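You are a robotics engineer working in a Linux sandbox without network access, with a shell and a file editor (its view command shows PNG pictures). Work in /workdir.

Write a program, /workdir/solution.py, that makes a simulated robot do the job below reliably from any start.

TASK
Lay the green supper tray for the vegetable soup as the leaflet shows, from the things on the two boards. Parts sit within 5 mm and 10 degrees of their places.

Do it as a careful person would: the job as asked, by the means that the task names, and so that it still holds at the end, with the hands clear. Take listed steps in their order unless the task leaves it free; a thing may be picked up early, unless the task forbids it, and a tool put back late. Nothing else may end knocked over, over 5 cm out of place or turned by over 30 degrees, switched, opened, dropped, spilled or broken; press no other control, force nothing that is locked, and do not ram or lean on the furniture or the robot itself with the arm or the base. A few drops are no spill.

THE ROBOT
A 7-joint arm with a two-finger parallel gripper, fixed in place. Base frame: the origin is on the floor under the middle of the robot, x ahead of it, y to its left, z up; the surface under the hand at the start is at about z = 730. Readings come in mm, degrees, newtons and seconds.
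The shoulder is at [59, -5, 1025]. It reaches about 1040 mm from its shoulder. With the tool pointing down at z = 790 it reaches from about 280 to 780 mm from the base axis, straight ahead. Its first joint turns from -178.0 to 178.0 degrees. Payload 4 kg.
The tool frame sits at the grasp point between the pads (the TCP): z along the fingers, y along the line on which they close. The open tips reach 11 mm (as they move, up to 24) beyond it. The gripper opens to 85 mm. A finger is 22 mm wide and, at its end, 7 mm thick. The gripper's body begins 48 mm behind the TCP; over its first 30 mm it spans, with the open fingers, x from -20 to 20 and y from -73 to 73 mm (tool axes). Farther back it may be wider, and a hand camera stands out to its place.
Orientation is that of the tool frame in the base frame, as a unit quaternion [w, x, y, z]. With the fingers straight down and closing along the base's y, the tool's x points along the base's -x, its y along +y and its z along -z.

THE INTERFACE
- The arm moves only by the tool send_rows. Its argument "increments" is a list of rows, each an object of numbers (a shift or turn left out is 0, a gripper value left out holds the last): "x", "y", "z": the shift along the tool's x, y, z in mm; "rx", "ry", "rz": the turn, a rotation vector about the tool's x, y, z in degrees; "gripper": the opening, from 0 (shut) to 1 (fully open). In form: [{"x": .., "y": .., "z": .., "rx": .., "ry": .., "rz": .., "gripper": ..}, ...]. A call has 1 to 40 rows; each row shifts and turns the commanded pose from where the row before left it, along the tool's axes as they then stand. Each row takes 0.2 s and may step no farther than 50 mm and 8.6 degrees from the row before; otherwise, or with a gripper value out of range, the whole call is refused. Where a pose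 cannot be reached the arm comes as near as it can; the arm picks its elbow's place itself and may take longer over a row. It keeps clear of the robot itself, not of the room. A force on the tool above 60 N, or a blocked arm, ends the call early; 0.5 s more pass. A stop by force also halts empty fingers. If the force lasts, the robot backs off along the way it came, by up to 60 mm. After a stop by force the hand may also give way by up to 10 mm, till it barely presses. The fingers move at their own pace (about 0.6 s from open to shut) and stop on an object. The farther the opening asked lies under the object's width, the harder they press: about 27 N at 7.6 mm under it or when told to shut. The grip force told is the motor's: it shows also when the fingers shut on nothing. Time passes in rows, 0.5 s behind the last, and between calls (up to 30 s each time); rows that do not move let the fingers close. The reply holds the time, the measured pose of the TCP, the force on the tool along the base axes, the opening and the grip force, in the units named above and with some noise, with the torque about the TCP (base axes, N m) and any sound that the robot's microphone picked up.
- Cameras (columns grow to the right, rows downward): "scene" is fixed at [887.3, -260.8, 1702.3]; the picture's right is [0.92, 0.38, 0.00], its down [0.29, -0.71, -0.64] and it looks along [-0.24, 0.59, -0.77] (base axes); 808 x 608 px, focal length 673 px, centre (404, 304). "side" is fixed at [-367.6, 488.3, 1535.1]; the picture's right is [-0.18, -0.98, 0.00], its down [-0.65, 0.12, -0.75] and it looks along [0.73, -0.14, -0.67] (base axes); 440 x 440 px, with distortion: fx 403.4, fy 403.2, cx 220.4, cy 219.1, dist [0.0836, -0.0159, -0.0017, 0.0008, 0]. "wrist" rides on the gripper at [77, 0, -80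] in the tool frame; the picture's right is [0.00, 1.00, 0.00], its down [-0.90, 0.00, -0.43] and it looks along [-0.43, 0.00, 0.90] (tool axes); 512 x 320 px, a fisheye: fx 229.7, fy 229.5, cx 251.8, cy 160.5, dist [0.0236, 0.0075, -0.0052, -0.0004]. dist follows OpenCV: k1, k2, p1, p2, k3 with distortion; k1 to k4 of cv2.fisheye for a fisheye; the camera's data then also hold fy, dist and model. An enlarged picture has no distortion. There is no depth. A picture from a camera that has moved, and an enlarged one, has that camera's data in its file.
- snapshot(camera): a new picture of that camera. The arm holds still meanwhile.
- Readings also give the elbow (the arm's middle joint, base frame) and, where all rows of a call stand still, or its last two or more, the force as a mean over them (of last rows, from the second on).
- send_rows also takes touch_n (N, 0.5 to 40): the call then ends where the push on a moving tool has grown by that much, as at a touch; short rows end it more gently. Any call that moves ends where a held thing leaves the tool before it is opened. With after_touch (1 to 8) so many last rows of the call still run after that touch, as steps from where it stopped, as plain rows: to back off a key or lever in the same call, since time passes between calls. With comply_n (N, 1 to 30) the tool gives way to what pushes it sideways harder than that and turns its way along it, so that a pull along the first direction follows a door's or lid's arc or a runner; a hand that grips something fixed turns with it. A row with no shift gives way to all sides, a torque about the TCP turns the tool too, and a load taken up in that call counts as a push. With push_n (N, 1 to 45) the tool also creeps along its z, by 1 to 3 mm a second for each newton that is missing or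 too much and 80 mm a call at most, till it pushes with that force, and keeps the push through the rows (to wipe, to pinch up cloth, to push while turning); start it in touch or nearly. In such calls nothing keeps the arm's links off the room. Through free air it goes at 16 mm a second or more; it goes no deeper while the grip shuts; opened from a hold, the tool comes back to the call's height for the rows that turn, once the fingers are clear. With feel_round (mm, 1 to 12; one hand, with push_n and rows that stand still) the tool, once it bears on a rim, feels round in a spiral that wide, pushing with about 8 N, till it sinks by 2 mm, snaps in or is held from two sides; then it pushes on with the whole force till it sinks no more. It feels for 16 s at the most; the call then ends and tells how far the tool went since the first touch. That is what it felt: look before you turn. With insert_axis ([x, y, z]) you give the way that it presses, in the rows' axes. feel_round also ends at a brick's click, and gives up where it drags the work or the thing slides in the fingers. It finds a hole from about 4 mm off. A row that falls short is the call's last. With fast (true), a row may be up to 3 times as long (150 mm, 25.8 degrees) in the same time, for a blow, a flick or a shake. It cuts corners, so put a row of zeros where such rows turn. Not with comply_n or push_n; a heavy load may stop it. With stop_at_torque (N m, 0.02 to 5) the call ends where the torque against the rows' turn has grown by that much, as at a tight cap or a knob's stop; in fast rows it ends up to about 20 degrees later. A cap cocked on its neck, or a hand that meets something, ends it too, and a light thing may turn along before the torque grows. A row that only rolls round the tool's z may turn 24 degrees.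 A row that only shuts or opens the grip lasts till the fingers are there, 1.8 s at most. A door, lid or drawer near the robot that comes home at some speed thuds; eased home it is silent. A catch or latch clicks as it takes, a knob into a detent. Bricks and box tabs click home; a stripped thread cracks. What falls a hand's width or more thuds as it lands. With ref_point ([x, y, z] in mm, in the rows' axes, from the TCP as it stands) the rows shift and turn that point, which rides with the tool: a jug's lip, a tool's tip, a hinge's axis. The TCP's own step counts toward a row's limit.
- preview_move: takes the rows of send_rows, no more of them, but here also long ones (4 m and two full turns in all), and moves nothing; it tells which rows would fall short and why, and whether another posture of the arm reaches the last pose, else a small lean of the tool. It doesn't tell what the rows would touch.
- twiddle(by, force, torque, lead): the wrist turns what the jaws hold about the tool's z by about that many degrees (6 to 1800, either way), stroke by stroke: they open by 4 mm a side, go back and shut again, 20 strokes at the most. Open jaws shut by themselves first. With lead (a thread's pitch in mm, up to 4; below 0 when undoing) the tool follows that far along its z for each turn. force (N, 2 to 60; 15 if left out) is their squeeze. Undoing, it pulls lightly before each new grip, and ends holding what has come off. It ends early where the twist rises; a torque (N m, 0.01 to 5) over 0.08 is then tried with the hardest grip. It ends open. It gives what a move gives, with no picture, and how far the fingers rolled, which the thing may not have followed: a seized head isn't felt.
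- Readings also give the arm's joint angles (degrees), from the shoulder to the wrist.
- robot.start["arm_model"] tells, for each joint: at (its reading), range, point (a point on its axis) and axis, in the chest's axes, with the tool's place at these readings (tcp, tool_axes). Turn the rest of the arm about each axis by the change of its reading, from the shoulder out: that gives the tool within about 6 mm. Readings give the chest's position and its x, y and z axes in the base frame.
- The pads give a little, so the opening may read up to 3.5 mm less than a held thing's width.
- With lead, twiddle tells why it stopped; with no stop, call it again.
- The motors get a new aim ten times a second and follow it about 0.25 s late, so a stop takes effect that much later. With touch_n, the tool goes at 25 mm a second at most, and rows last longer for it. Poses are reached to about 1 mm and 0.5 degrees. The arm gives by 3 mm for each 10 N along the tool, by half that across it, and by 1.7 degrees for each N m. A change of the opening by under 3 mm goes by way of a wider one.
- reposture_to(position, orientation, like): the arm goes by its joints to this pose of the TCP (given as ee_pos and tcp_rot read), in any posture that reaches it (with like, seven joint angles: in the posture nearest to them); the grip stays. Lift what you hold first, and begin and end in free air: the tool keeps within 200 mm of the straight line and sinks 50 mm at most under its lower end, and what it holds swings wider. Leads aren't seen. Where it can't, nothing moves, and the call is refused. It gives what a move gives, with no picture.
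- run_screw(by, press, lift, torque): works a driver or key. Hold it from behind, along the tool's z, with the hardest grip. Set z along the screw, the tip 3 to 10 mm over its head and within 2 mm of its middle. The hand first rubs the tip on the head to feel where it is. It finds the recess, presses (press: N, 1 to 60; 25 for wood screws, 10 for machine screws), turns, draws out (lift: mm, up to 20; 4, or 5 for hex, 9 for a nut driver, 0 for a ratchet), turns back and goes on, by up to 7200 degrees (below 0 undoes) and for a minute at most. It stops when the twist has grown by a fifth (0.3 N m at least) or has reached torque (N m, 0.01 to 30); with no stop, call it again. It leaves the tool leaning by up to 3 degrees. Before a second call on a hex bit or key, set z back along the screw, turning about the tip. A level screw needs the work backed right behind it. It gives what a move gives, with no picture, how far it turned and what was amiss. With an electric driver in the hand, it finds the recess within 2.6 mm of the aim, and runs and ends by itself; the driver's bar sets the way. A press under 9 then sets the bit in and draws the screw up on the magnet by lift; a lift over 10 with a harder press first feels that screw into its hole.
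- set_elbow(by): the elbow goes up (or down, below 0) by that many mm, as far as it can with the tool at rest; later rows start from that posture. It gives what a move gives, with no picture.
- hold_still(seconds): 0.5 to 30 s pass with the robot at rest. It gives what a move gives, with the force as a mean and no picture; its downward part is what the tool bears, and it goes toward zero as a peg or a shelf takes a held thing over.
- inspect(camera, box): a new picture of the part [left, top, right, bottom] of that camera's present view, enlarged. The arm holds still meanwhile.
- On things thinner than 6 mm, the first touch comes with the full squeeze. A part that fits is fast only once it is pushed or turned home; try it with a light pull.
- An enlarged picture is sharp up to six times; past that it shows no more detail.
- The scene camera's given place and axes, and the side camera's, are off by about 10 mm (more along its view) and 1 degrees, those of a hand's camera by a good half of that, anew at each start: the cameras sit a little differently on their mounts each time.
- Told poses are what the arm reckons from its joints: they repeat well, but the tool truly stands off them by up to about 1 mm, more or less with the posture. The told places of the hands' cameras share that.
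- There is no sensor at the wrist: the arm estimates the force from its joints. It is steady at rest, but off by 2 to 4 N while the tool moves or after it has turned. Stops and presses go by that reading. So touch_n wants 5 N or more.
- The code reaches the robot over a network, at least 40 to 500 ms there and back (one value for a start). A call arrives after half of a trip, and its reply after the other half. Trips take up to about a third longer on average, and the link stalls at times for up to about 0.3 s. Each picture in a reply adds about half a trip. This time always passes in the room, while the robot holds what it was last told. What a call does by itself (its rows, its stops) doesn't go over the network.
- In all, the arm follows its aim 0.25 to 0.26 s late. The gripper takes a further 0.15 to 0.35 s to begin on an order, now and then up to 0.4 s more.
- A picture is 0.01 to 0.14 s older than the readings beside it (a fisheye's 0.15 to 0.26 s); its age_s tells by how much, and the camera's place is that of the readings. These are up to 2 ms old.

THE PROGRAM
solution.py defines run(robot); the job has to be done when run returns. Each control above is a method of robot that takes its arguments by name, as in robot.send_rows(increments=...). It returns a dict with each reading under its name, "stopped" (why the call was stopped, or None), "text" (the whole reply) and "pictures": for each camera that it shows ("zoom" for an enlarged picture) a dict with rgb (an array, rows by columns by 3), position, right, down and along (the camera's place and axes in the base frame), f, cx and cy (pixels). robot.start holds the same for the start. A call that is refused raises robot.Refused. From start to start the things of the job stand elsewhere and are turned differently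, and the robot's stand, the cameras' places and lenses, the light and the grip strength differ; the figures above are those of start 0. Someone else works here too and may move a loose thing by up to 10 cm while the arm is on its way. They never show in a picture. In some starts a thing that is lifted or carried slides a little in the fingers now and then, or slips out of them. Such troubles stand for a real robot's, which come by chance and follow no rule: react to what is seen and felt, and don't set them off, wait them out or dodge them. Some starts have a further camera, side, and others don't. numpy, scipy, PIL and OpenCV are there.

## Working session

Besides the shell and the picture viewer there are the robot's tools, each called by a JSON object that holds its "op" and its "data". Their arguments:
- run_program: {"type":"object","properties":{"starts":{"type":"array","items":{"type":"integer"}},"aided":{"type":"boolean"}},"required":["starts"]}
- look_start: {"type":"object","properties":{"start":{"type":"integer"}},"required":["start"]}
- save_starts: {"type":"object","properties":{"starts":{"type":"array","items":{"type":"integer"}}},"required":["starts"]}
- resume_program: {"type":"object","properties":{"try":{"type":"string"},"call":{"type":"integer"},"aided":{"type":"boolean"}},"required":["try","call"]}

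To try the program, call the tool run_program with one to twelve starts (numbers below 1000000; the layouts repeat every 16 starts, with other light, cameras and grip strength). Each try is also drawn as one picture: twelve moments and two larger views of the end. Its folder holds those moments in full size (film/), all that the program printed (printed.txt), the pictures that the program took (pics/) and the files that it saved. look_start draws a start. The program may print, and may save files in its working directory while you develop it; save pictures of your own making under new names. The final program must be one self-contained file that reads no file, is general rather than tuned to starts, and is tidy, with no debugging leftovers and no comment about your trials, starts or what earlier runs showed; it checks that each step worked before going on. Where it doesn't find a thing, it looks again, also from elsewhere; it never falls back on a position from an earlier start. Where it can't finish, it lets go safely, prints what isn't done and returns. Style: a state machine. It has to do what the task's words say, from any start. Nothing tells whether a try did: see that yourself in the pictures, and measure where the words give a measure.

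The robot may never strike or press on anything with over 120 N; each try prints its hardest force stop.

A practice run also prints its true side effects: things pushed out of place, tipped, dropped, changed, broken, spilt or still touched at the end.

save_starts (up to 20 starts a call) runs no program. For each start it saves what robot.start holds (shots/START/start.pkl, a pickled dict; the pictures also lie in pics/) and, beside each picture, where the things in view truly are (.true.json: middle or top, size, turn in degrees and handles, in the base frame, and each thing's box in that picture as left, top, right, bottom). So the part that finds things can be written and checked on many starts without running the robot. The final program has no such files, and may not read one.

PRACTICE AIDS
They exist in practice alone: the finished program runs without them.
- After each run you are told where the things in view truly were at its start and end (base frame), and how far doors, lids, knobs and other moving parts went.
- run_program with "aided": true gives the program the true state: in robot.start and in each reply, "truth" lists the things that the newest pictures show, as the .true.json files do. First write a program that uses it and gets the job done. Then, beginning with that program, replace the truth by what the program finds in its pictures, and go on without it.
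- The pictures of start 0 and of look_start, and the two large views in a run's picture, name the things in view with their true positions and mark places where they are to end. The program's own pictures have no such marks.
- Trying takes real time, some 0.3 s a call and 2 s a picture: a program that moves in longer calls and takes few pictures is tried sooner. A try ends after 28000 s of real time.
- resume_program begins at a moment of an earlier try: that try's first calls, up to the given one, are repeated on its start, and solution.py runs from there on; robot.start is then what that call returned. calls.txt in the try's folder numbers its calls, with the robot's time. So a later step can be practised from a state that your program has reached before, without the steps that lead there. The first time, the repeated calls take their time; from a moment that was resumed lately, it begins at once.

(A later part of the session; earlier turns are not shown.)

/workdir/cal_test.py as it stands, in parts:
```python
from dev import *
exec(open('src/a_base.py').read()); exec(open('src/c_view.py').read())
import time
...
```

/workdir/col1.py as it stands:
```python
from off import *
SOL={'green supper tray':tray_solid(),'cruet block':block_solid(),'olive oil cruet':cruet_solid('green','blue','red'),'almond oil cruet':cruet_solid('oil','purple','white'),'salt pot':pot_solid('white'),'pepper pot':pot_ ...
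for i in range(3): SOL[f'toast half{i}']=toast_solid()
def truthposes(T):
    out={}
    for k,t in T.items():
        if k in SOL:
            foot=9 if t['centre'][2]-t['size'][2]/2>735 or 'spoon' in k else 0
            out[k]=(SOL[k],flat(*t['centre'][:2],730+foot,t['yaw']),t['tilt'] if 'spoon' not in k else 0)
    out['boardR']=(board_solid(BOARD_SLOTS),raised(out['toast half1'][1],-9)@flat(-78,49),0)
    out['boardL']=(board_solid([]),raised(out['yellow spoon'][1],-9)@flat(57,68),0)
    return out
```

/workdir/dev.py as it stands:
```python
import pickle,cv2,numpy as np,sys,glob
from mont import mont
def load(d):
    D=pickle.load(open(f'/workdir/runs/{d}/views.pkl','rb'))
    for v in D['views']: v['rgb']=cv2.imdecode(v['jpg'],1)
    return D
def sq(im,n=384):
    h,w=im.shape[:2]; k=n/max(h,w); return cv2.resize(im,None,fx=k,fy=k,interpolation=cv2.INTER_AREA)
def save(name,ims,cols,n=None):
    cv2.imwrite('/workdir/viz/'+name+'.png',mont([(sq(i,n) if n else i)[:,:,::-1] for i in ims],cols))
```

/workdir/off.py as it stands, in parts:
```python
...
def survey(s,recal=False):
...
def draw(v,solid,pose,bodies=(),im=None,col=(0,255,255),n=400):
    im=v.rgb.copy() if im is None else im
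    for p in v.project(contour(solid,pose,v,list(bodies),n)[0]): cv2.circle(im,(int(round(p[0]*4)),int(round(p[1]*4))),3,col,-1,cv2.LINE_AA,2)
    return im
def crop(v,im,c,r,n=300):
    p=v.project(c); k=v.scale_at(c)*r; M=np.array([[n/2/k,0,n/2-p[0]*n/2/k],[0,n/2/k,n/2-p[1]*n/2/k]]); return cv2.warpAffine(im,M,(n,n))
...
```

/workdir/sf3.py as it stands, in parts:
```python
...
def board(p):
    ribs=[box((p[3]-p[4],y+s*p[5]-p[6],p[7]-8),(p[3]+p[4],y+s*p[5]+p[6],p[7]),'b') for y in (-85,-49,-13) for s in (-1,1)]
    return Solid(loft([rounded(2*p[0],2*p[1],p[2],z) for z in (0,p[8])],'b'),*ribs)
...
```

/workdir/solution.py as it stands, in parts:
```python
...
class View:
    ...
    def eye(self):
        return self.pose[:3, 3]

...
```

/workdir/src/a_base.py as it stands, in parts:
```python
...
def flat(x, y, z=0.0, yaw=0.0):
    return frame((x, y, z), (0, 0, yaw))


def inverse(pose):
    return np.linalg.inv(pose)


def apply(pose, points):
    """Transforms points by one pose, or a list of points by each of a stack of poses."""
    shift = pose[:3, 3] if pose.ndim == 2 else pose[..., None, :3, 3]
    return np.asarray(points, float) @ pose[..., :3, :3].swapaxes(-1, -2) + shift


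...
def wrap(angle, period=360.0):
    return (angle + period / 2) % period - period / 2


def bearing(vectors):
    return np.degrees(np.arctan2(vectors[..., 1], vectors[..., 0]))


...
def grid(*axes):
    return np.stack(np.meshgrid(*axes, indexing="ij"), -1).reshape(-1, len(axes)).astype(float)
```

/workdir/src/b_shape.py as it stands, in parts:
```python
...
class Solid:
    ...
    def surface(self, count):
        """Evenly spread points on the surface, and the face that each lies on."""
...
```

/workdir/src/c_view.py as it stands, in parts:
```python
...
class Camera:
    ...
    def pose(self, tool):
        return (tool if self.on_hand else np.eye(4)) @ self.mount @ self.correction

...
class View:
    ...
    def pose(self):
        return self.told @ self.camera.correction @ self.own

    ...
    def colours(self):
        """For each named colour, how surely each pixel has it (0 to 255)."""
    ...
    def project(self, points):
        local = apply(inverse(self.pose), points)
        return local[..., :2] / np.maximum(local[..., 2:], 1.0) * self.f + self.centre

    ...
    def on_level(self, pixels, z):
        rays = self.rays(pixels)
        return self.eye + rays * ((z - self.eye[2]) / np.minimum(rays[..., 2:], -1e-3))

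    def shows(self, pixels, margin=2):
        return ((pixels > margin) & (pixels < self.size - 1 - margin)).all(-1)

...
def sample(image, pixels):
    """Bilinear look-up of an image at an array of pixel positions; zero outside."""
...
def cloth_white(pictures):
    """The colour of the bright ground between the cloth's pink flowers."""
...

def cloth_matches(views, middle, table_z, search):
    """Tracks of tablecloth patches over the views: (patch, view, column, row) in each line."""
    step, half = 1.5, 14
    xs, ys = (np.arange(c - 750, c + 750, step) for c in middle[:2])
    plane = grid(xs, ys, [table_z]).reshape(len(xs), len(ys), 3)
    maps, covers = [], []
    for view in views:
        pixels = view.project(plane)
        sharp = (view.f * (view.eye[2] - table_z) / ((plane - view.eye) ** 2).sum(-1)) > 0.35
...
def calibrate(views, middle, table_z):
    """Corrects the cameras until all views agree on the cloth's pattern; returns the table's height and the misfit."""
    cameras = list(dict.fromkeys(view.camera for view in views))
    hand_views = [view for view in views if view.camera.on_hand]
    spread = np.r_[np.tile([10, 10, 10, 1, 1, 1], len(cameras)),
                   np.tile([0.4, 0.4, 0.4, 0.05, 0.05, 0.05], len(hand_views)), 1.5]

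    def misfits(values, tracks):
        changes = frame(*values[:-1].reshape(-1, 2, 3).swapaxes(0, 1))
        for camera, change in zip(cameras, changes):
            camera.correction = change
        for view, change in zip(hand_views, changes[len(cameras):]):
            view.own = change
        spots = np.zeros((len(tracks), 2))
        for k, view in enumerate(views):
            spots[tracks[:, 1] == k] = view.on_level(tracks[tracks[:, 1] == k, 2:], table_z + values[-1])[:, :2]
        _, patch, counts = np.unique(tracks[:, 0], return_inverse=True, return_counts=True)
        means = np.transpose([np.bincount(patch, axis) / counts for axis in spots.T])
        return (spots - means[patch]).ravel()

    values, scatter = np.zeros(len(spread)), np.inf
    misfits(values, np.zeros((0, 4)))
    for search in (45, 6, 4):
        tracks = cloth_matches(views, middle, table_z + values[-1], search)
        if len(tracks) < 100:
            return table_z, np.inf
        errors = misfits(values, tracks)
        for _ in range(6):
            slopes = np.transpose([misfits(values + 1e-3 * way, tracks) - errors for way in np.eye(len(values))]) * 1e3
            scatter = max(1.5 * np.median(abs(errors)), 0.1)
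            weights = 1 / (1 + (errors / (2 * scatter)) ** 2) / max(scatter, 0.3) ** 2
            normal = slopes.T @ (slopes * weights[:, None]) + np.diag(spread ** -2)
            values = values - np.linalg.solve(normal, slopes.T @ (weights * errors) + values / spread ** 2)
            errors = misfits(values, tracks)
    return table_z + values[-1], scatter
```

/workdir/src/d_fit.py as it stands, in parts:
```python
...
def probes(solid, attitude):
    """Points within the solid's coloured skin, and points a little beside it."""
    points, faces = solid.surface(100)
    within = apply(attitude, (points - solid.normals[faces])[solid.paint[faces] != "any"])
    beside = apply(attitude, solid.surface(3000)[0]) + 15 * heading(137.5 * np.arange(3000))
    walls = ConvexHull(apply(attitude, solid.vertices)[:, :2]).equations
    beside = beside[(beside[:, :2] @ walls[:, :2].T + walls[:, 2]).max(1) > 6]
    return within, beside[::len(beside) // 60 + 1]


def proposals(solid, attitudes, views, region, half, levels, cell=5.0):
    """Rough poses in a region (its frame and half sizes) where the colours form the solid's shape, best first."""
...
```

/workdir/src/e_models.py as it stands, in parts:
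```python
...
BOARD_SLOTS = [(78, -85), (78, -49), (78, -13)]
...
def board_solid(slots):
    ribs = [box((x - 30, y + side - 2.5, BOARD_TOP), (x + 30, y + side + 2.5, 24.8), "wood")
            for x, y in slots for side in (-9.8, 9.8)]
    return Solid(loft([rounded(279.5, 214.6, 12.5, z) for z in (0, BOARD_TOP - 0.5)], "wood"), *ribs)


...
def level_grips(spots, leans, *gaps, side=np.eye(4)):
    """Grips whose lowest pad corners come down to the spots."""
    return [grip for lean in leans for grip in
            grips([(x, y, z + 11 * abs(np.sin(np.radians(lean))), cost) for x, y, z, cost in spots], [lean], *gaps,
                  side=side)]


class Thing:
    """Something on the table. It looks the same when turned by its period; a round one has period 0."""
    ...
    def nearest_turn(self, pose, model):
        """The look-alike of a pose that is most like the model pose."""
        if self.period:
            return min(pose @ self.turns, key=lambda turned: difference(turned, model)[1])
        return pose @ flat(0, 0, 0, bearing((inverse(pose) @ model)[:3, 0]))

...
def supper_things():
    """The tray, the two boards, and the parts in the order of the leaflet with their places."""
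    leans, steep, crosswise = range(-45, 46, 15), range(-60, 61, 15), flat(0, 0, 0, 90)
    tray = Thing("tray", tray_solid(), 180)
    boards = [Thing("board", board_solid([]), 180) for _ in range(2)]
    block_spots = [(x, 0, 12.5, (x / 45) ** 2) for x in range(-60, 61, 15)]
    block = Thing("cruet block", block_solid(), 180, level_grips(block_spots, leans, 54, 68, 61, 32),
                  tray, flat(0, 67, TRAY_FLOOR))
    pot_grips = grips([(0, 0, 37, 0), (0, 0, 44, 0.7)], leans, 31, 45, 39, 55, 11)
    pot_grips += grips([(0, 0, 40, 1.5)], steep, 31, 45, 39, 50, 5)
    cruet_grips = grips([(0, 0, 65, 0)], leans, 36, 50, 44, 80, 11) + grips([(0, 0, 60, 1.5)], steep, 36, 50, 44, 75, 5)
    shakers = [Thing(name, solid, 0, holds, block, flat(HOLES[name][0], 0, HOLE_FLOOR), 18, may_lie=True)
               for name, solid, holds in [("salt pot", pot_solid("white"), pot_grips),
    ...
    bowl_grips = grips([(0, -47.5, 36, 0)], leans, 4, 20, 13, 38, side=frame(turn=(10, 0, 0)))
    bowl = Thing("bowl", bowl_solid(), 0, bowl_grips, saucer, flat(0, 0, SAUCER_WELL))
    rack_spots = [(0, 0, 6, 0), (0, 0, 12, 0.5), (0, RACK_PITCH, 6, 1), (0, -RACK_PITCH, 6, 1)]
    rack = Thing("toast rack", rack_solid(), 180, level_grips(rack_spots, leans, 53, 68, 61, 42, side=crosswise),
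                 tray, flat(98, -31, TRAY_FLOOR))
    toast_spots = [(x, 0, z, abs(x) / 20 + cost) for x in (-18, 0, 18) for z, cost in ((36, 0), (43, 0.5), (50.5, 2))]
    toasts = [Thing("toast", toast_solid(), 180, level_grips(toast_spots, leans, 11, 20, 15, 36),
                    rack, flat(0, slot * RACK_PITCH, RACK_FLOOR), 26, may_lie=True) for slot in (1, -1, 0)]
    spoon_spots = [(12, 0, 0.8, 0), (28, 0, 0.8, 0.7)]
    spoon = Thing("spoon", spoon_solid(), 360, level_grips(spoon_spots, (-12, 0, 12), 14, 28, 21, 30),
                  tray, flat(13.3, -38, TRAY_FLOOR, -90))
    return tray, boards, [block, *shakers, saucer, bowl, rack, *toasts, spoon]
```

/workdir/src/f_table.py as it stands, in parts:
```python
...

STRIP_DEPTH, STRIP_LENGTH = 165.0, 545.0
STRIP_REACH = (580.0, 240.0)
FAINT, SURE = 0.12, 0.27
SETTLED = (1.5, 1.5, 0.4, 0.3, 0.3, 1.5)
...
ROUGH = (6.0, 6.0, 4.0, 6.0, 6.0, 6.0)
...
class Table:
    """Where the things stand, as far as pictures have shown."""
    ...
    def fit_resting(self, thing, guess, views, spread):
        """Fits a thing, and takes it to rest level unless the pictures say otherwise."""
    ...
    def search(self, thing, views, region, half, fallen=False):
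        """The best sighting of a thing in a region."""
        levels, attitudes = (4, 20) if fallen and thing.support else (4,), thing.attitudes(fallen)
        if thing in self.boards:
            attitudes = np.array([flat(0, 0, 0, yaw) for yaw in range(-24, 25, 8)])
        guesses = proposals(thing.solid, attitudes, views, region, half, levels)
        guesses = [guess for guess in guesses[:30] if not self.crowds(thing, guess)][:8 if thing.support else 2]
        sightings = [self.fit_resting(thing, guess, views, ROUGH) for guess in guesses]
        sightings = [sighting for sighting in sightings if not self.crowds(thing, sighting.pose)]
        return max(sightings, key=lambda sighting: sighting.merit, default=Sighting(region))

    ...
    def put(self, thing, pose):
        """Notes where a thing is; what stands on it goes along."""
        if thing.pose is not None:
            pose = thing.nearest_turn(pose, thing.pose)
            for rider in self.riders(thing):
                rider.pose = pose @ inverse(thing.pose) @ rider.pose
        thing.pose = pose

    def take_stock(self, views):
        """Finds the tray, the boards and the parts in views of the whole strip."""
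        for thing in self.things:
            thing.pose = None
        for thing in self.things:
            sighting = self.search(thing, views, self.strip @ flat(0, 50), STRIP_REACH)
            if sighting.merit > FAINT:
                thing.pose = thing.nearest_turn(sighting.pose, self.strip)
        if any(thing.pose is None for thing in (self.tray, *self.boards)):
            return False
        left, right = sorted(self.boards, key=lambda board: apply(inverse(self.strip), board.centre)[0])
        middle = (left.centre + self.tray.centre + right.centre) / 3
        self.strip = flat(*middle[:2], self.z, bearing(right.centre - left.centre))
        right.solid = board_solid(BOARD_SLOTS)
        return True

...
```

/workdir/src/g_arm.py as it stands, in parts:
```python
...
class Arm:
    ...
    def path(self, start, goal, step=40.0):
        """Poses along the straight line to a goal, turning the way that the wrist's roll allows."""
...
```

```bash
cd /workdir && python3 - <<'E'
def sub(f,a,b):
    s=open(f).read(); assert a in s,(f,a); open(f,'w').write(s.replace(a,b,1))
sub('src/e_models.py','spoon_spots = [(12, 0, 0.8, 0), (28, 0, 0.8, 0.7)]','spoon_spots = [(12, 0, 0.8, 0), (27, 0, 0.8, 0.4), (40, 0, 0.8, 1)]')
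sub('src/e_models.py','level_grips(spoon_spots, (-12, 0, 12), 14, 28, 21, 30)','level_grips(spoon_spots, range(-24, 25, 12), 14, 28, 20, 30)')
E
cat > det4.py <<'E'
from col1 import *
NAME={'tray':'green supper tray','saucer':'yellow saucer','bowl':'yellow bowl','spoon':'yellow spoon'}
def err(t,pose,P):
    ks=[k for k in P if k.startswith({'toast':'toast half'}.get(t.name,NAME.get(t.name,t.name)))]
    c=lambda p: apply(p,t.solid.centre); k=min(ks,key=lambda k:np.linalg.norm(c(P[k][1])-c(pose)))
    return c(pose)-c(P[k][1]),wrap(bearing(pose[:3,0])-bearing(P[k][1][:3,0]),t.period or .01),P[k][2]
if __name__=='__main__':
  for s in map(int,sys.argv[1:]):
    V,T,z,arm=survey(s); P=truthposes(T); F=P['green supper tray'][1]; tb=Table(z); t0=time.time(); tb.strip=flat(*F[:2,3],z,bearing(F[:3,0]))@flat(12,-15,0,4)
    ok=tb.take_stock(V)
    print(s,ok,np.round(apply(inverse(F),tb.strip[:3,3])[:2]),round(bearing(tb.strip[:3,0])),' '.join('--' if t.pose is None else f"{np.hypot(*err(t,t.pose,P)[0][:2]):.0f},{abs(err(t,t.pose,P)[1]):.0f}" for t in tb.things),[round(apply(inverse(F),b.centre)[0]) for b in tb.boards if b.pose is not None],round(time.time()-t0),flush=True)
    pickle.dump([t.pose for t in tb.things],open(f'/tmp/poses{s}.pkl','wb'))
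E
export OMP_NUM_THREADS=1 OPENBLAS_NUM_THREADS=1; python3 det4.py 16 17 18 19 20 21 22 23 & python3 det4.py 24 25 26 27 28 29 30 31 > /tmp/o2; wait; cat /tmp/o2
```

```text
16 True [ -0. -14.] -44 1,0 1,0 3,0 1,0 1,0 0,0 1,0 1,0 1,0 1,0 1,0 1,0 1,0 1,0 1,0 [327, -328] 21
17 True [-14.  13.] -88 0,0 2,0 1,0 0,0 1,0 1,0 1,0 0,0 1,0 1,0 1,0 0,0 2,0 1,0 0,0 [-378, 334] 16
18 True [-10.   0.] -91 1,0 1,0 1,0 1,0 1,0 0,0 1,0 2,0 1,0 1,0 0,0 0,0 1,0 1,0 0,0 [332, -363] 17
19 True [-201.    9.] -15 1,0 2,0 46,11 0,0 1,0 0,0 0,0 1,0 1,0 1,0 1,0 1,0 0,0 1,0 1,0 [-322, -282] 17
20 True [2. 1.] -45 1,0 1,0 2,0 1,0 0,0 1,0 1,0 1,0 0,0 0,0 1,0 0,0 1,0 1,0 0,0 [330, -325] 16
21 True [-5.  9.] -48 3,1 4,0 2,0 2,0 3,0 4,0 3,0 2,0 2,0 2,0 2,0 2,0 2,1 3,0 3,0 [-346, 329] 16
22 True [-221.   21.] 36 1,0 2,0 53,12 0,0 0,0 1,0 1,0 1,0 1,0 0,0 0,0 1,0 1,0 1,0 1,0 [-337, -327] 14
23 False [ 12. -15.] -41 2,0 2,0 -- 2,1 2,0 1,0 1,0 1,0 2,0 1,0 1,0 1,0 2,0 2,0 1,0 [325] 15
24 True [  1. -17.] -44 1,0 0,0 2,0 0,0 1,0 0,0 0,0 1,0 2,0 1,0 1,0 0,0 1,0 0,0 0,0 [339, -336] 19
25 False [ 12. -15.] -46 1,0 2,0 -- 2,0 1,0 3,0 2,0 1,0 1,0 2,0 1,0 1,0 2,0 2,0 0,0 [-344] 17
26 False [ 12. -15.] -85 1,0 0,0 -- 0,0 1,0 0,0 0,0 1,0 0,0 0,0 0,0 0,0 1,0 0,0 1,0 [324] 15
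27 True [-1.  4.] -44 1,0 1,0 3,0 1,0 0,0 2,0 2,0 1,0 0,0 1,0 0,0 1,0 2,0 1,0 1,0 [332, -334] 15
28 True [-7.  7.] -44 1,0 0,0 2,0 0,0 1,0 1,0 2,0 1,0 1,0 1,0 1,0 1,0 1,0 0,0 1,0 [324, -346] 16
29 False [ 12. -15.] -86 2,0 4,0 -- 1,0 1,0 322,0 1,0 0,0 1,0 2,0 1,0 1,0 1,0 2,0 2,0 [-330] 18
30 False [ 12. -15.] -40 1,0 1,0 -- 0,0 0,0 0,0 0,0 0,0 2,0 1,0 1,0 1,0 1,0 1,0 1,0 [328] 17
31 True [ 6. -1.] -48 1,0 3,0 1,0 1,0 1,0 1,0 0,0 2,0 1,0 1,0 0,0 1,0 0,0 1,0 2,0 [-337, 354] 20
```

```bash
cd /workdir && python3 - <<'E'
from det4 import *
V,T,z,arm=survey(29); P=truthposes(T)
print([(v.camera.name,v.camera.white.round()) for v in V[:3]])
ims=[v.rgb for v in V]
s,p,_=P['pepper pot']
c=[crop(v,v.rgb,apply(p,s.centre),60,256) for v in V if v.shows(v.project(apply(p,s.centre)))]
c2=[crop(v,np.dstack([v.colours['black']]*3),apply(p,s.centre),60,256) for v in V if v.shows(v.project(apply(p,s.centre)))]
save('t',ims[:12]+c[:6]+c2[:6],6,256)
E
```

```text
[('wrist', array([211., 197., 204.], dtype=float32)), ('side', array([209., 190., 199.], dtype=float32)), ('scene', array([224., 204., 214.], dtype=float32))]
```

View /workdir/viz/t.png

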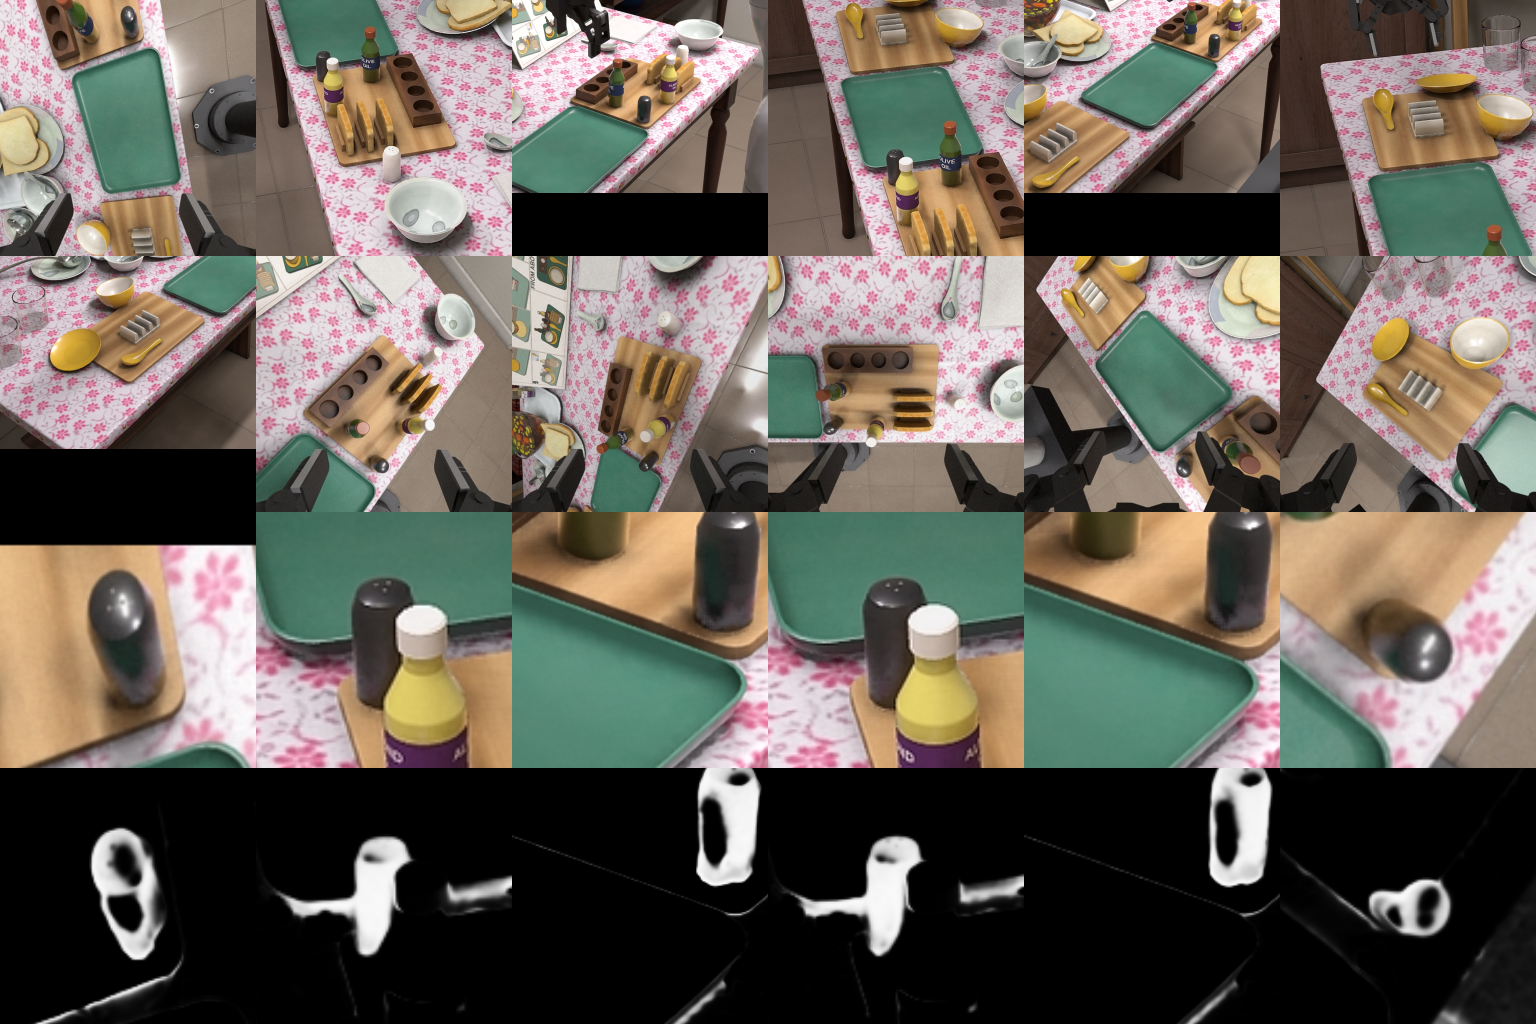

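```bash
cd /workdir && cat > /tmp/c.py <<'E'
import sys; sys.path.insert(0,'/workdir')
from det4 import *
for s in range(16,32):
    V,T,z,arm=survey(s); M=np.array(T['green supper tray']['centre']); tr=cloth_matches(V,M,z,4)
    cams=list(dict.fromkeys(v.camera for v in V)); o=[]
    for c in cams:
        n=sum((tr[:,1]==k).sum() for k,v in enumerate(V) if v.camera is c)
        v=[v for v in V if v.camera is c][0]; P=M+grid([-250,0,250],[-250,0,250],[-8]); px=v.project(P); C=c.correction; c.correction=np.eye(4); d=np.linalg.norm(v.on_level(px,730)-P,axis=1); c.correction=C
        o.append(f"{c.name} n{n} shift {d.min():.0f}-{d.max():.0f}")
    print(s,sorted(o))
E
python3 /tmp/c.py
```

```text
16 ['scene n358 shift 9-32', 'side n316 shift 20-30', 'wrist n672 shift 7-12']
17 ['scene n229 shift 10-14', 'side n262 shift 18-45', 'wrist n490 shift 3-13']
18 ['scene n506 shift 3-13', 'side n226 shift 8-10', 'wrist n586 shift 4-7']
19 ['scene n370 shift 2-12', 'side n409 shift 13-23', 'wrist n625 shift 1-10']
20 ['scene n417 shift 11-27', 'side n261 shift 6-10', 'wrist n671 shift 3-11']
21 ['scene n368 shift 13-21', 'side n239 shift 3-9', 'wrist n538 shift 3-15']
22 ['scene n433 shift 7-20', 'side n346 shift 27-46', 'wrist n567 shift 4-14']
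23 ['scene n409 shift 11-36', 'side n456 shift 41-53', 'wrist n531 shift 1-6']
24 ['scene n540 shift 14-32', 'side n455 shift 16-29', 'wrist n591 shift 2-8']
25 ['scene n670 shift 11-27', 'side n391 shift 25-40', 'wrist n519 shift 3-16']
26 ['scene n397 shift 24-51', 'side n465 shift 6-11', 'wrist n548 shift 4-13']
27 ['scene n143 shift 4-32', 'side n262 shift 32-38', 'wrist n384 shift 1-7']
28 ['scene n525 shift 14-19', 'side n391 shift 33-46', 'wrist n534 shift 1-8']
29 ['scene n328 shift 45-59', 'side n257 shift 29-39', 'wrist n429 shift 2-11']
30 ['scene n465 shift 9-23', 'side n299 shift 25-34', 'wrist n650 shift 4-13']
31 ['scene n352 shift 12-28', 'side n387 shift 4-6', 'wrist n618 shift 5-14']
```

```bash
cd /workdir && python3 - <<'E'
from det4 import *
V,T,z,arm=survey(29); P=truthposes(T); ims=[]
for v in V[:7]+V[-2:]:
    im=v.rgb.copy()
    for k,(s,p,_) in P.items(): im=draw(v,s,p,im=im,n=200)
    cv2.putText(im,v.camera.name,(5,25),0,.9,(255,255,0),2); ims.append(im)
save('t',ims,3,450)
E
```

```text
(no output)
```

View /workdir/viz/t.png

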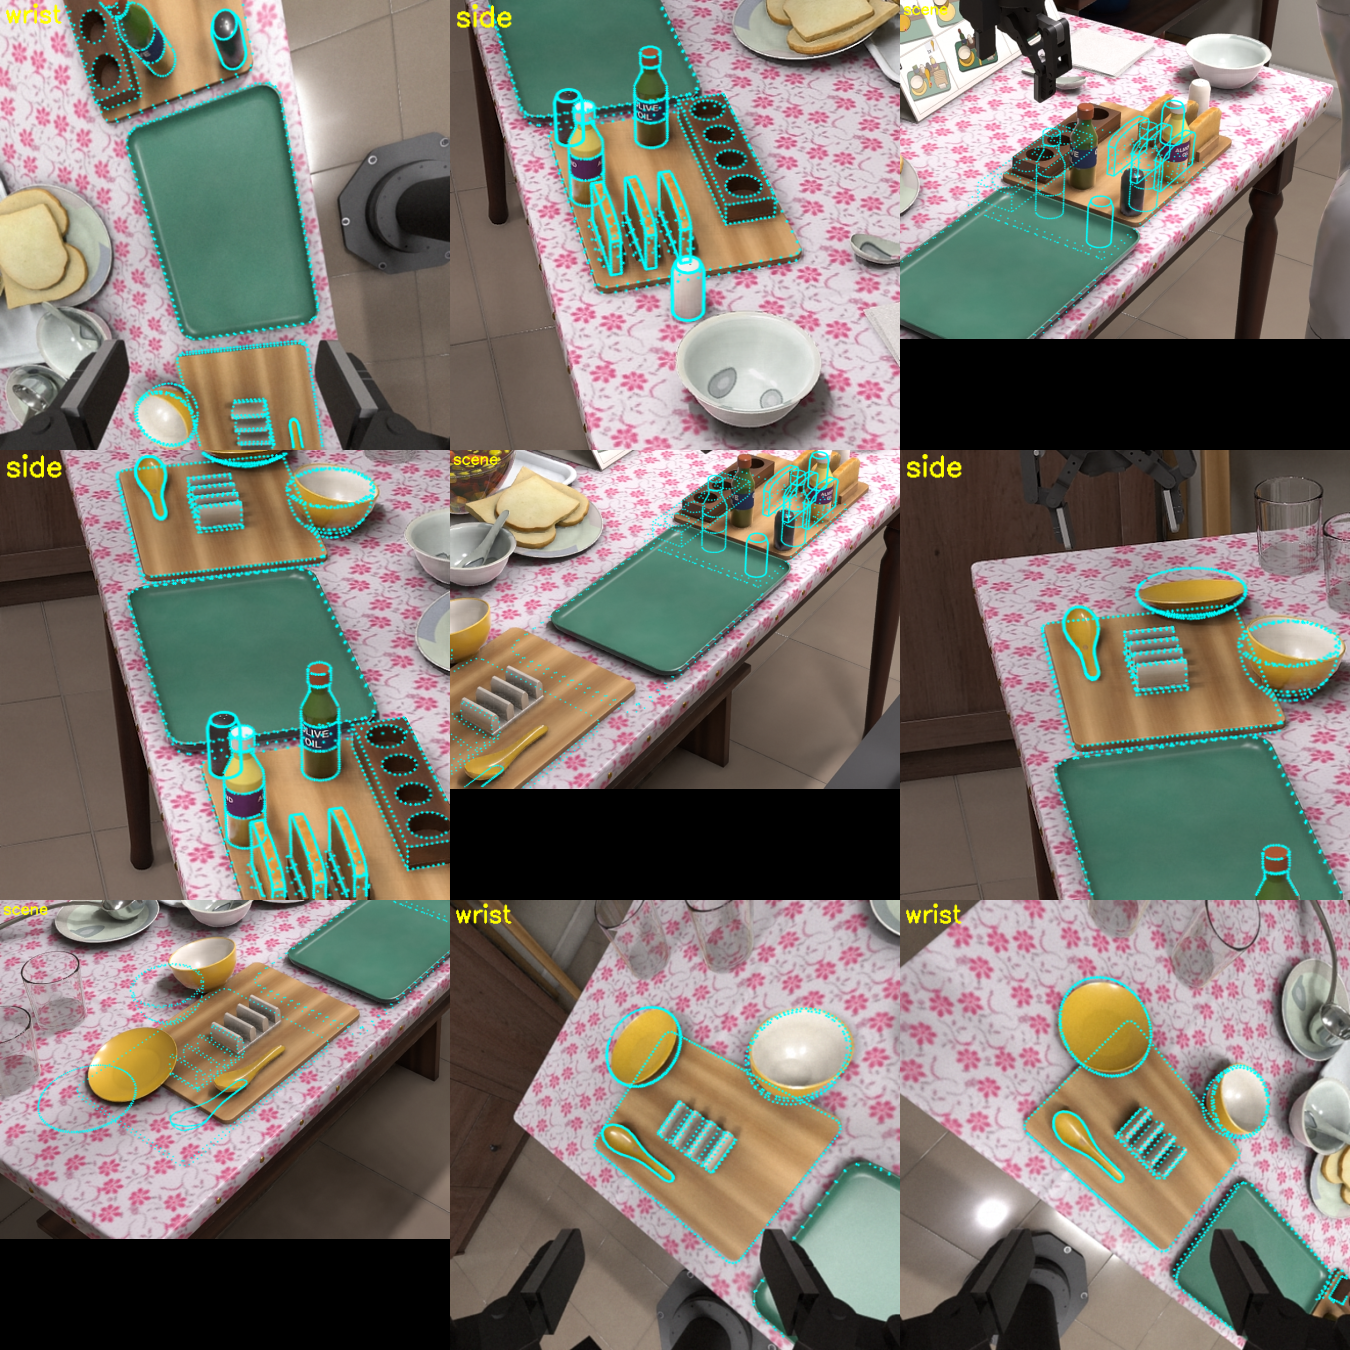

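```bash
cd /workdir && python3 - <<'E'
def sub(f,a,b):
    s=open(f).read(); assert a in s,(f,a); open(f,'w').write(s.replace(a,b,1))
sub('src/c_view.py','def cloth_matches(','''def coarse_shift(views, reference, middle):
    """The level shift that lays the tray and the boards of some views onto those of the reference views."""
    step, reach = 5.0, 26
    plane = middle + grid(*[np.arange(-750, 750, step)] * 2, [0]).reshape(300, 300, 3)
    plans = [sum(sample(np.dstack([view.colours["tray"], view.colours["wood"]]) / np.float32(255) - np.float32(0.3),
                        view.project(plane)) for view in group).clip(-0.3, 0.5) for group in (reference, views)]
    score = cv2.matchTemplate(plans[0], plans[1][reach:-reach, reach:-reach], cv2.TM_CCORR)
    return np.r_[np.subtract(np.unravel_index(score.argmax(), score.shape), reach) * step, 0]


def cloth_matches(''')
sub('src/c_view.py','''    misfits(values, np.zeros((0, 4)))
    for search in (45, 6, 4):
''','''    misfits(values, np.zeros((0, 4)))
    for k, camera in enumerate(cameras):
        if not camera.on_hand:
            shift = coarse_shift([view for view in views if view.camera is camera], hand_views, middle)
            values[6 * k:6 * k + 3] = shift @ camera.mount[:3, :3]
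    misfits(values, np.zeros((0, 4)))
    for search in (38, 6, 4):
''')
sub('src/c_view.py','''    hand_views = [view for view in views if view.camera.on_hand]
''','''    for camera in cameras:
        camera.white = cloth_white([view.rgb for view in views if view.camera is camera])
    hand_views = [view for view in views if view.camera.on_hand]
''')
sub('src/f_table.py','''        for thing in self.things:
            sighting = self.search(thing, views, self.strip @ flat(0, 50), STRIP_REACH)
            if sighting.merit > FAINT:
                thing.pose = thing.nearest_turn(sighting.pose, self.strip)
        if any(thing.pose is None for thing in (self.tray, *self.boards)):
            return False
        left, right = sorted(self.boards, key=lambda board: apply(inverse(self.strip), board.centre)[0])
        middle = (left.centre + self.tray.centre + right.centre) / 3
        self.strip = flat(*middle[:2], self.z, bearing(right.centre - left.centre))
        right.solid = board_solid(BOARD_SLOTS)
        return True
''','''        left, right = self.boards
        for thing, side in ((self.tray, 0), (left, -1), (right, 1)):
            if not self.find(thing, views, self.strip @ flat(side * BOARD_OFFSET, 0), (140, 140)):
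                return False
        middle = (left.centre + self.tray.centre + right.centre) / 3
        self.strip = flat(*middle[:2], self.z, bearing(right.centre - left.centre))
        for part in self.parts:
            self.find(part, views, self.strip @ flat(0, 50), (600, 240))
        return True

    def find(self, thing, views, region, half, fallen=False):
        """Notes where a thing most likely is; returns whether anything like it was seen."""
        sighting = self.search(thing, views, region, half, fallen)
        if sighting.merit > FAINT:
            self.put(thing, thing.nearest_turn(sighting.pose, self.strip))
        return sighting.merit > FAINT
''')
sub('src/f_table.py','STRIP_REACH = (580.0, 240.0)\n','')
sub('src/f_table.py','STRIP_DEPTH, STRIP_LENGTH = 165.0, 545.0','STRIP_DEPTH, STRIP_LENGTH, BOARD_OFFSET = 165.0, 545.0, 340.0')
sub('src/f_table.py','[:8 if thing.support else 2]','[:8 if thing.support else 3]')
sub('src/e_models.py','boards = [Thing("board", board_solid([]), 180) for _ in range(2)]','boards = [Thing("board", board_solid(slots), 180) for slots in ([], BOARD_SLOTS)]')
E
export OMP_NUM_THREADS=1 OPENBLAS_NUM_THREADS=1; cat > /tmp/r.py <<'E'
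import sys; sys.path.insert(0,'/workdir')
from off import *
import off
_c=off.coarse_shift
def cs(views,ref,m):
    r=_c(views,ref,m); v=views[0]; L.append((v,r,v.project(m),m)); return r
off.coarse_shift=cs
for s in map(int,sys.argv[1:]):
    L=[]; survey(s,True); print('    coarse residual',[np.round(v.on_level(px,m[2])-m-r)[:2] for v,r,px,m in L])
E
(python3 /tmp/r.py 16 17 18 19 20 21 22 23; python3 det4.py 16 17 18 19 20 21 22 23) & (python3 /tmp/r.py 24 25 26 27 28 29 30 31;python3 det4.py 24 25 26 27 28 29 30 31) > /tmp/o2; wait; cat /tmp/o2
```

```text
16 13 z 729.63 scatter 0.1 wrist [-2.  -3.6 -0.   0.6 -0.  -0.1] 6.2
    coarse residual [array([-4.,  7.]), array([0., 4.])]
17 13 z 729.89 scatter 0.1 wrist [ 1.1 -0.1  2.3  0.1  0.8 -0.3] 5.8
    coarse residual [array([ 5., -7.]), array([ 2., -0.])]
18 14 z 730.72 scatter 0.1 wrist [-2.1 -0.7 -2.1 -0.1 -0.3 -0.2] 6.4
    coarse residual [array([-0.,  9.]), array([ 2., -2.])]
19 14 z 729.99 scatter 0.1 wrist [-2.1  1.6 -1.6 -0.1  0.8 -0.3] 6.2
    coarse residual [array([-5.,  4.]), array([-1.,  4.])]
20 14 z 729.42 scatter 0.1 wrist [-0.3  0.9  1.8 -0.5 -0.3  0.9] 5.5
    coarse residual [array([-2.,  2.]), array([ 3., -1.])]
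21 13 z 730.17 scatter 0.1 wrist [  1.5   4.1 -11.6   0.6   0.1  -0.3] 5.1
    coarse residual [array([-1.,  3.]), array([ 7., -6.])]
22 13 z 730.89 scatter 0.1 wrist [ 0.7 -4.1 -5.9 -0.3 -0.9  0.5] 5.0
    coarse residual [array([-2.,  4.]), array([-2.,  9.])]
23 14 z 730.35 scatter 0.1 wrist [ 2.4  0.3 -3.3 -0.3 -0.3  0.4] 5.3
    coarse residual [array([-9.,  8.]), array([-2.,  5.])]
16 True [ -0. -14.] -44 1,0 3,0 1,0 1,0 1,0 0,0 1,0 1,0 1,0 1,0 1,0 1,0 1,0 1,0 1,0 [-328, 327] 14
17 True [-14.  13.] -88 1,0 2,0 1,0 0,0 1,0 1,0 1,0 0,0 1,0 1,0 1,0 1,0 1,0 0,0 0,0 [-378, 334] 17
18 True [-10.   0.] -91 1,0 1,0 1,0 1,0 1,0 0,0 1,0 2,0 1,0 1,0 0,0 1,0 1,0 0,0 0,0 [-363, 332] 17
19 True [ 5. -8.] -46 1,0 2,0 1,0 0,0 1,0 0,0 0,0 1,0 1,0 1,0 1,0 1,0 0,0 1,0 1,0 [-322, 336] 19
20 True [2. 1.] -45 1,0 2,0 1,0 1,0 0,0 1,0 1,0 1,0 0,0 0,0 1,0 0,0 1,0 1,0 0,0 [-325, 330] 16
21 True [-5.  9.] -48 3,1 4,0 2,0 2,0 3,0 4,0 3,0 2,0 2,0 2,0 2,0 3,1 2,0 2,1 3,0 [-346, 329] 14
22 True [-5.  0.] -44 1,0 2,0 1,0 0,0 0,0 1,0 1,0 1,0 1,0 0,0 0,0 1,0 0,0 1,0 1,0 [-337, 322] 13
23 True [-6. 14.] -46 2,0 3,0 2,0 2,1 2,0 1,0 1,0 1,0 2,0 1,0 1,0 1,0 2,0 2,0 1,0 [-345, 325] 12
24 15 z 730.3 scatter 0.1 wrist [-2.  -0.1 -4.6 -0.3  0.  -0.5] 7.2
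    coarse residual [array([-1.,  6.]), array([-3.,  4.])]
25 14 z 730.87 scatter 0.1 wrist [ 5.1 -0.2 17.6  0.3 -0.3 -0.3] 6.6
    coarse residual [array([3., 3.]), array([2., 4.])]
26 14 z 730.14 scatter 0.1 wrist [-0.   6.1 -4.8 -0.2 -0.3 -0.1] 6.6
    coarse residual [array([1., 4.]), array([ 0., 11.])]
27 14 z 730.08 scatter 0.1 wrist [ 3.8  1.  -3.7 -0.  -0.1  0.3] 5.6
    coarse residual [array([-10.,   9.]), array([1., 3.])]
28 15 z 730.13 scatter 0.1 wrist [-0.2  1.4 -6.1 -0.1  0.3 -0.5] 5.8
    coarse residual [array([-4.,  7.]), array([-0.,  1.])]
29 13 z 729.99 scatter 0.1 wrist [ 3.  -3.2 -8.3  0.  -0.3 -0. ] 5.0
    coarse residual [array([5., 3.]), array([ 7., -5.])]
30 14 z 730.43 scatter 0.1 wrist [-1.8  1.9 -2.2 -0.6  0.2  0.5] 5.3
    coarse residual [array([-5.,  5.]), array([-0., -1.])]
31 14 z 728.96 scatter 0.1 wrist [-0.4  2.2 -4.8  0.2 -1.   0.2] 5.4
    coarse residual [array([-4.,  2.]), array([4., 3.])]
24 True [  1. -17.] -44 1,0 2,0 0,0 0,0 1,0 0,0 0,0 1,0 2,0 1,0 1,0 1,0 0,0 0,0 0,0 [-336, 339] 14
25 True [ 0. -2.] -44 1,0 2,0 1,0 2,0 1,0 3,0 2,0 1,0 2,0 2,0 1,0 1,0 2,0 1,0 0,0 [-344, 347] 18
26 True [-5. 10.] -91 1,0 2,0 0,0 0,0 1,0 0,0 0,0 1,0 0,0 0,0 0,0 0,0 0,0 1,0 1,0 [-339, 324] 15
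27 False [ 12. -15.] -41 1,0 3,0 -- -- -- -- -- -- -- -- -- -- -- -- -- [-334] 3
28 True [-7.  7.] -44 1,0 2,0 0,0 0,0 1,0 1,0 2,0 1,0 1,0 1,0 1,0 0,0 1,0 0,0 1,0 [-346, 324] 18
29 True [-4. 20.] -91 1,0 3,0 1,0 1,0 0,0 1,0 1,0 1,0 1,0 2,0 1,0 1,0 2,0 1,0 1,0 [-330, 319] 16
30 False [ 12. -15.] -40 1,0 3,0 -- -- -- -- -- -- -- -- -- -- -- -- -- [-327] 3
31 True [ 6. -1.] -48 1,0 3,0 1,0 1,0 1,0 1,0 0,0 2,0 1,0 1,0 0,0 1,0 1,0 0,0 2,0 [-337, 354] 16
```

```bash
cd /workdir && python3 - <<'E'
from det4 import *
for s in (27,30):
    V,T,z,arm=survey(s); P=truthposes(T); F=P['green supper tray'][1]; tb=Table(z); tb.strip=flat(*F[:2,3],z,bearing(F[:3,0]))@flat(12,-15,0,4)
    b=tb.boards[1]; att=np.array([flat(0, 0, 0, yaw) for yaw in range(-24, 25, 8)])
    G=proposals(b.solid,att,V,tb.strip@flat(340,0),(140,140),(4,))
    for g in G[:5]:
        r=tb.fit_resting(b,g,V,ROUGH); print(s,np.round(err(b,g,P)[0]),round(err(b,g,P)[1]),np.round(err(b,r.pose,P)[0]),np.round(r[1:],2))
    r=tb.fit_resting(b,P['boardR'][1],V,LOOSE); print('true',np.round(r[1:],2))
E
```

```text
27 [ -2. -14.   4.] 28 [ -2. -10.   6.] [0.1  0.42 5.63]
27 [24. 16.  4.] 20 [30. 20.  4.] [0.09 0.41 5.65]
27 [-68.  63.   4.] 4 [-65.  66.  -1.] [0.14 0.31 5.92]
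27 [-41.  33.   4.] 4 [-26.  27.  -0.] [0.21 0.38 5.87]
27 [ 31. -36.   4.] 4 [ 27. -26.  -0.] [0.19 0.42 5.63]
true [0.35 0.47 5.74]
30 [-58.  68.   4.] 5 [-63.  64.   0.] [0.1  0.4  5.68]
30 [-30.  38.   4.] 5 [-29.  29.   0.] [0.13 0.4  5.98]
30 [-66.  42.   4.] -19 [-79.  41.   3.] [0.11 0.4  5.88]
30 [-46.  19.   4.] -19 [-59.  15.  -0.] [0.11 0.4  5.89]
30 [1. 6. 4.] -3 [-1.  1.  0.] [0.27 0.42 6.  ]
true [0.27 0.42 6.  ]
```

```bash
cd /workdir && python3 - <<'E'
def sub(f,a,b):
    s=open(f).read(); assert a in s,(f,a); open(f,'w').write(s.replace(a,b,1))
sub('src/d_fit.py','''    points, faces = solid.surface(100)
''','''    count = int(max(solid.areas.sum() / 250, 100))
    points, faces = solid.surface(count)
''')
sub('src/d_fit.py','beside[::len(beside) // 60 + 1]','beside[::int(len(beside) / (0.6 * count)) + 1]')
sub('src/f_table.py','''        levels, attitudes = (4, 20) if fallen and thing.support else (4,), thing.attitudes(fallen)
        if thing in self.boards:
            attitudes = np.array([flat(0, 0, 0, yaw) for yaw in range(-24, 25, 8)])
        guesses = proposals(thing.solid, attitudes, views, region, half, levels)
''','''        levels = (0,) if not thing.support else (4, 20) if fallen else (4,)
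        guesses = proposals(thing.solid, thing.attitudes(fallen), views, region, half, levels)
''')
sub('src/f_table.py','[:8 if thing.support else 3]','[:8 if thing.support else 4]')
E
cat > /tmp/b.py <<'E'
import sys; sys.path.insert(0,'/workdir')
from det4 import *
for s in map(int,sys.argv[1:]):
    V,T,z,arm=survey(s); P=truthposes(T); F=P['green supper tray'][1]; tb=Table(z); tb.strip=flat(*F[:2,3],z,bearing(F[:3,0]))@flat(12,-15,0,4); o=[]
    for b,sd in zip(tb.boards,(-1,1)):
      G=proposals(b.solid,b.attitudes(False),V,tb.strip@flat(340*sd,0),(140,140),(0,))
      for g in G[:2]:
        r=tb.fit_resting(b,g,V,ROUGH); o.append(f"{np.hypot(*err(b,g,P)[0][:2]):.0f},{err(b,g,P)[1]:.0f}->{np.hypot(*err(b,r.pose,P)[0][:2]):.0f} {r.merit:.2f}")
      o.append('|')
    print(s,*o)
E
python3 /tmp/b.py 16 17 18 19 20 21 22 23 & python3 /tmp/b.py 24 25 26 27 28 29 30 31 > /tmp/o2; wait; cat /tmp/o2
```

```text
16 3,-1->3 0.33 23,-1->3 0.33 | 4,-4->1 0.25 34,-4->38 0.12 |
17 2,0->2 0.54 45,-90->47 0.28 | 3,1->1 0.27 85,1->86 0.08 |
18 7,-4->1 0.30 35,6->33 0.18 | 3,0->1 0.29 73,-60->74 0.06 |
19 2,-3->2 0.46 36,-3->3 0.34 | 2,-4->1 0.25 65,-4->64 0.16 |
20 1,3->2 0.36 26,-7->2 0.37 | 3,-6->1 0.22 33,-6->38 0.11 |
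21 6,-4->4 0.37 51,-4->51 0.15 | 6,-3->2 0.24 25,-3->2 0.24 |
22 2,3->2 0.48 41,-17->46 0.13 | 2,-4->1 0.24 33,-4->42 0.13 |
23 3,3->3 0.33 53,-77->49 0.09 | 4,4->2 0.31 46,-86->47 0.10 |
24 4,1->2 0.28 17,-9->2 0.27 | 1,-6->0 0.31 38,-86->46 0.13 |
25 6,5->2 0.38 49,-5->60 0.18 | 12,2->1 0.20 37,2->37 0.14 |
26 5,1->2 0.39 40,-89->47 0.18 | 3,-5->0 0.29 43,-5->32 0.17 |
27 3,-2->3 0.40 28,-2->26 0.24 | 3,4->1 0.32 31,74->35 0.06 |
28 1,4->2 0.52 43,-86->46 0.29 | 2,1->0 0.36 84,1->86 0.12 |
29 6,-4->3 0.52 47,6->35 0.31 | 3,4->1 0.20 33,-6->38 0.10 |
30 5,-3->3 0.36 31,-3->27 0.18 | 49,-15->44 0.06 3,-5->1 0.19 |
31 3,-3->3 0.35 29,-3->3 0.35 | 9,4->1 0.22 85,4->81 0.07 |
```

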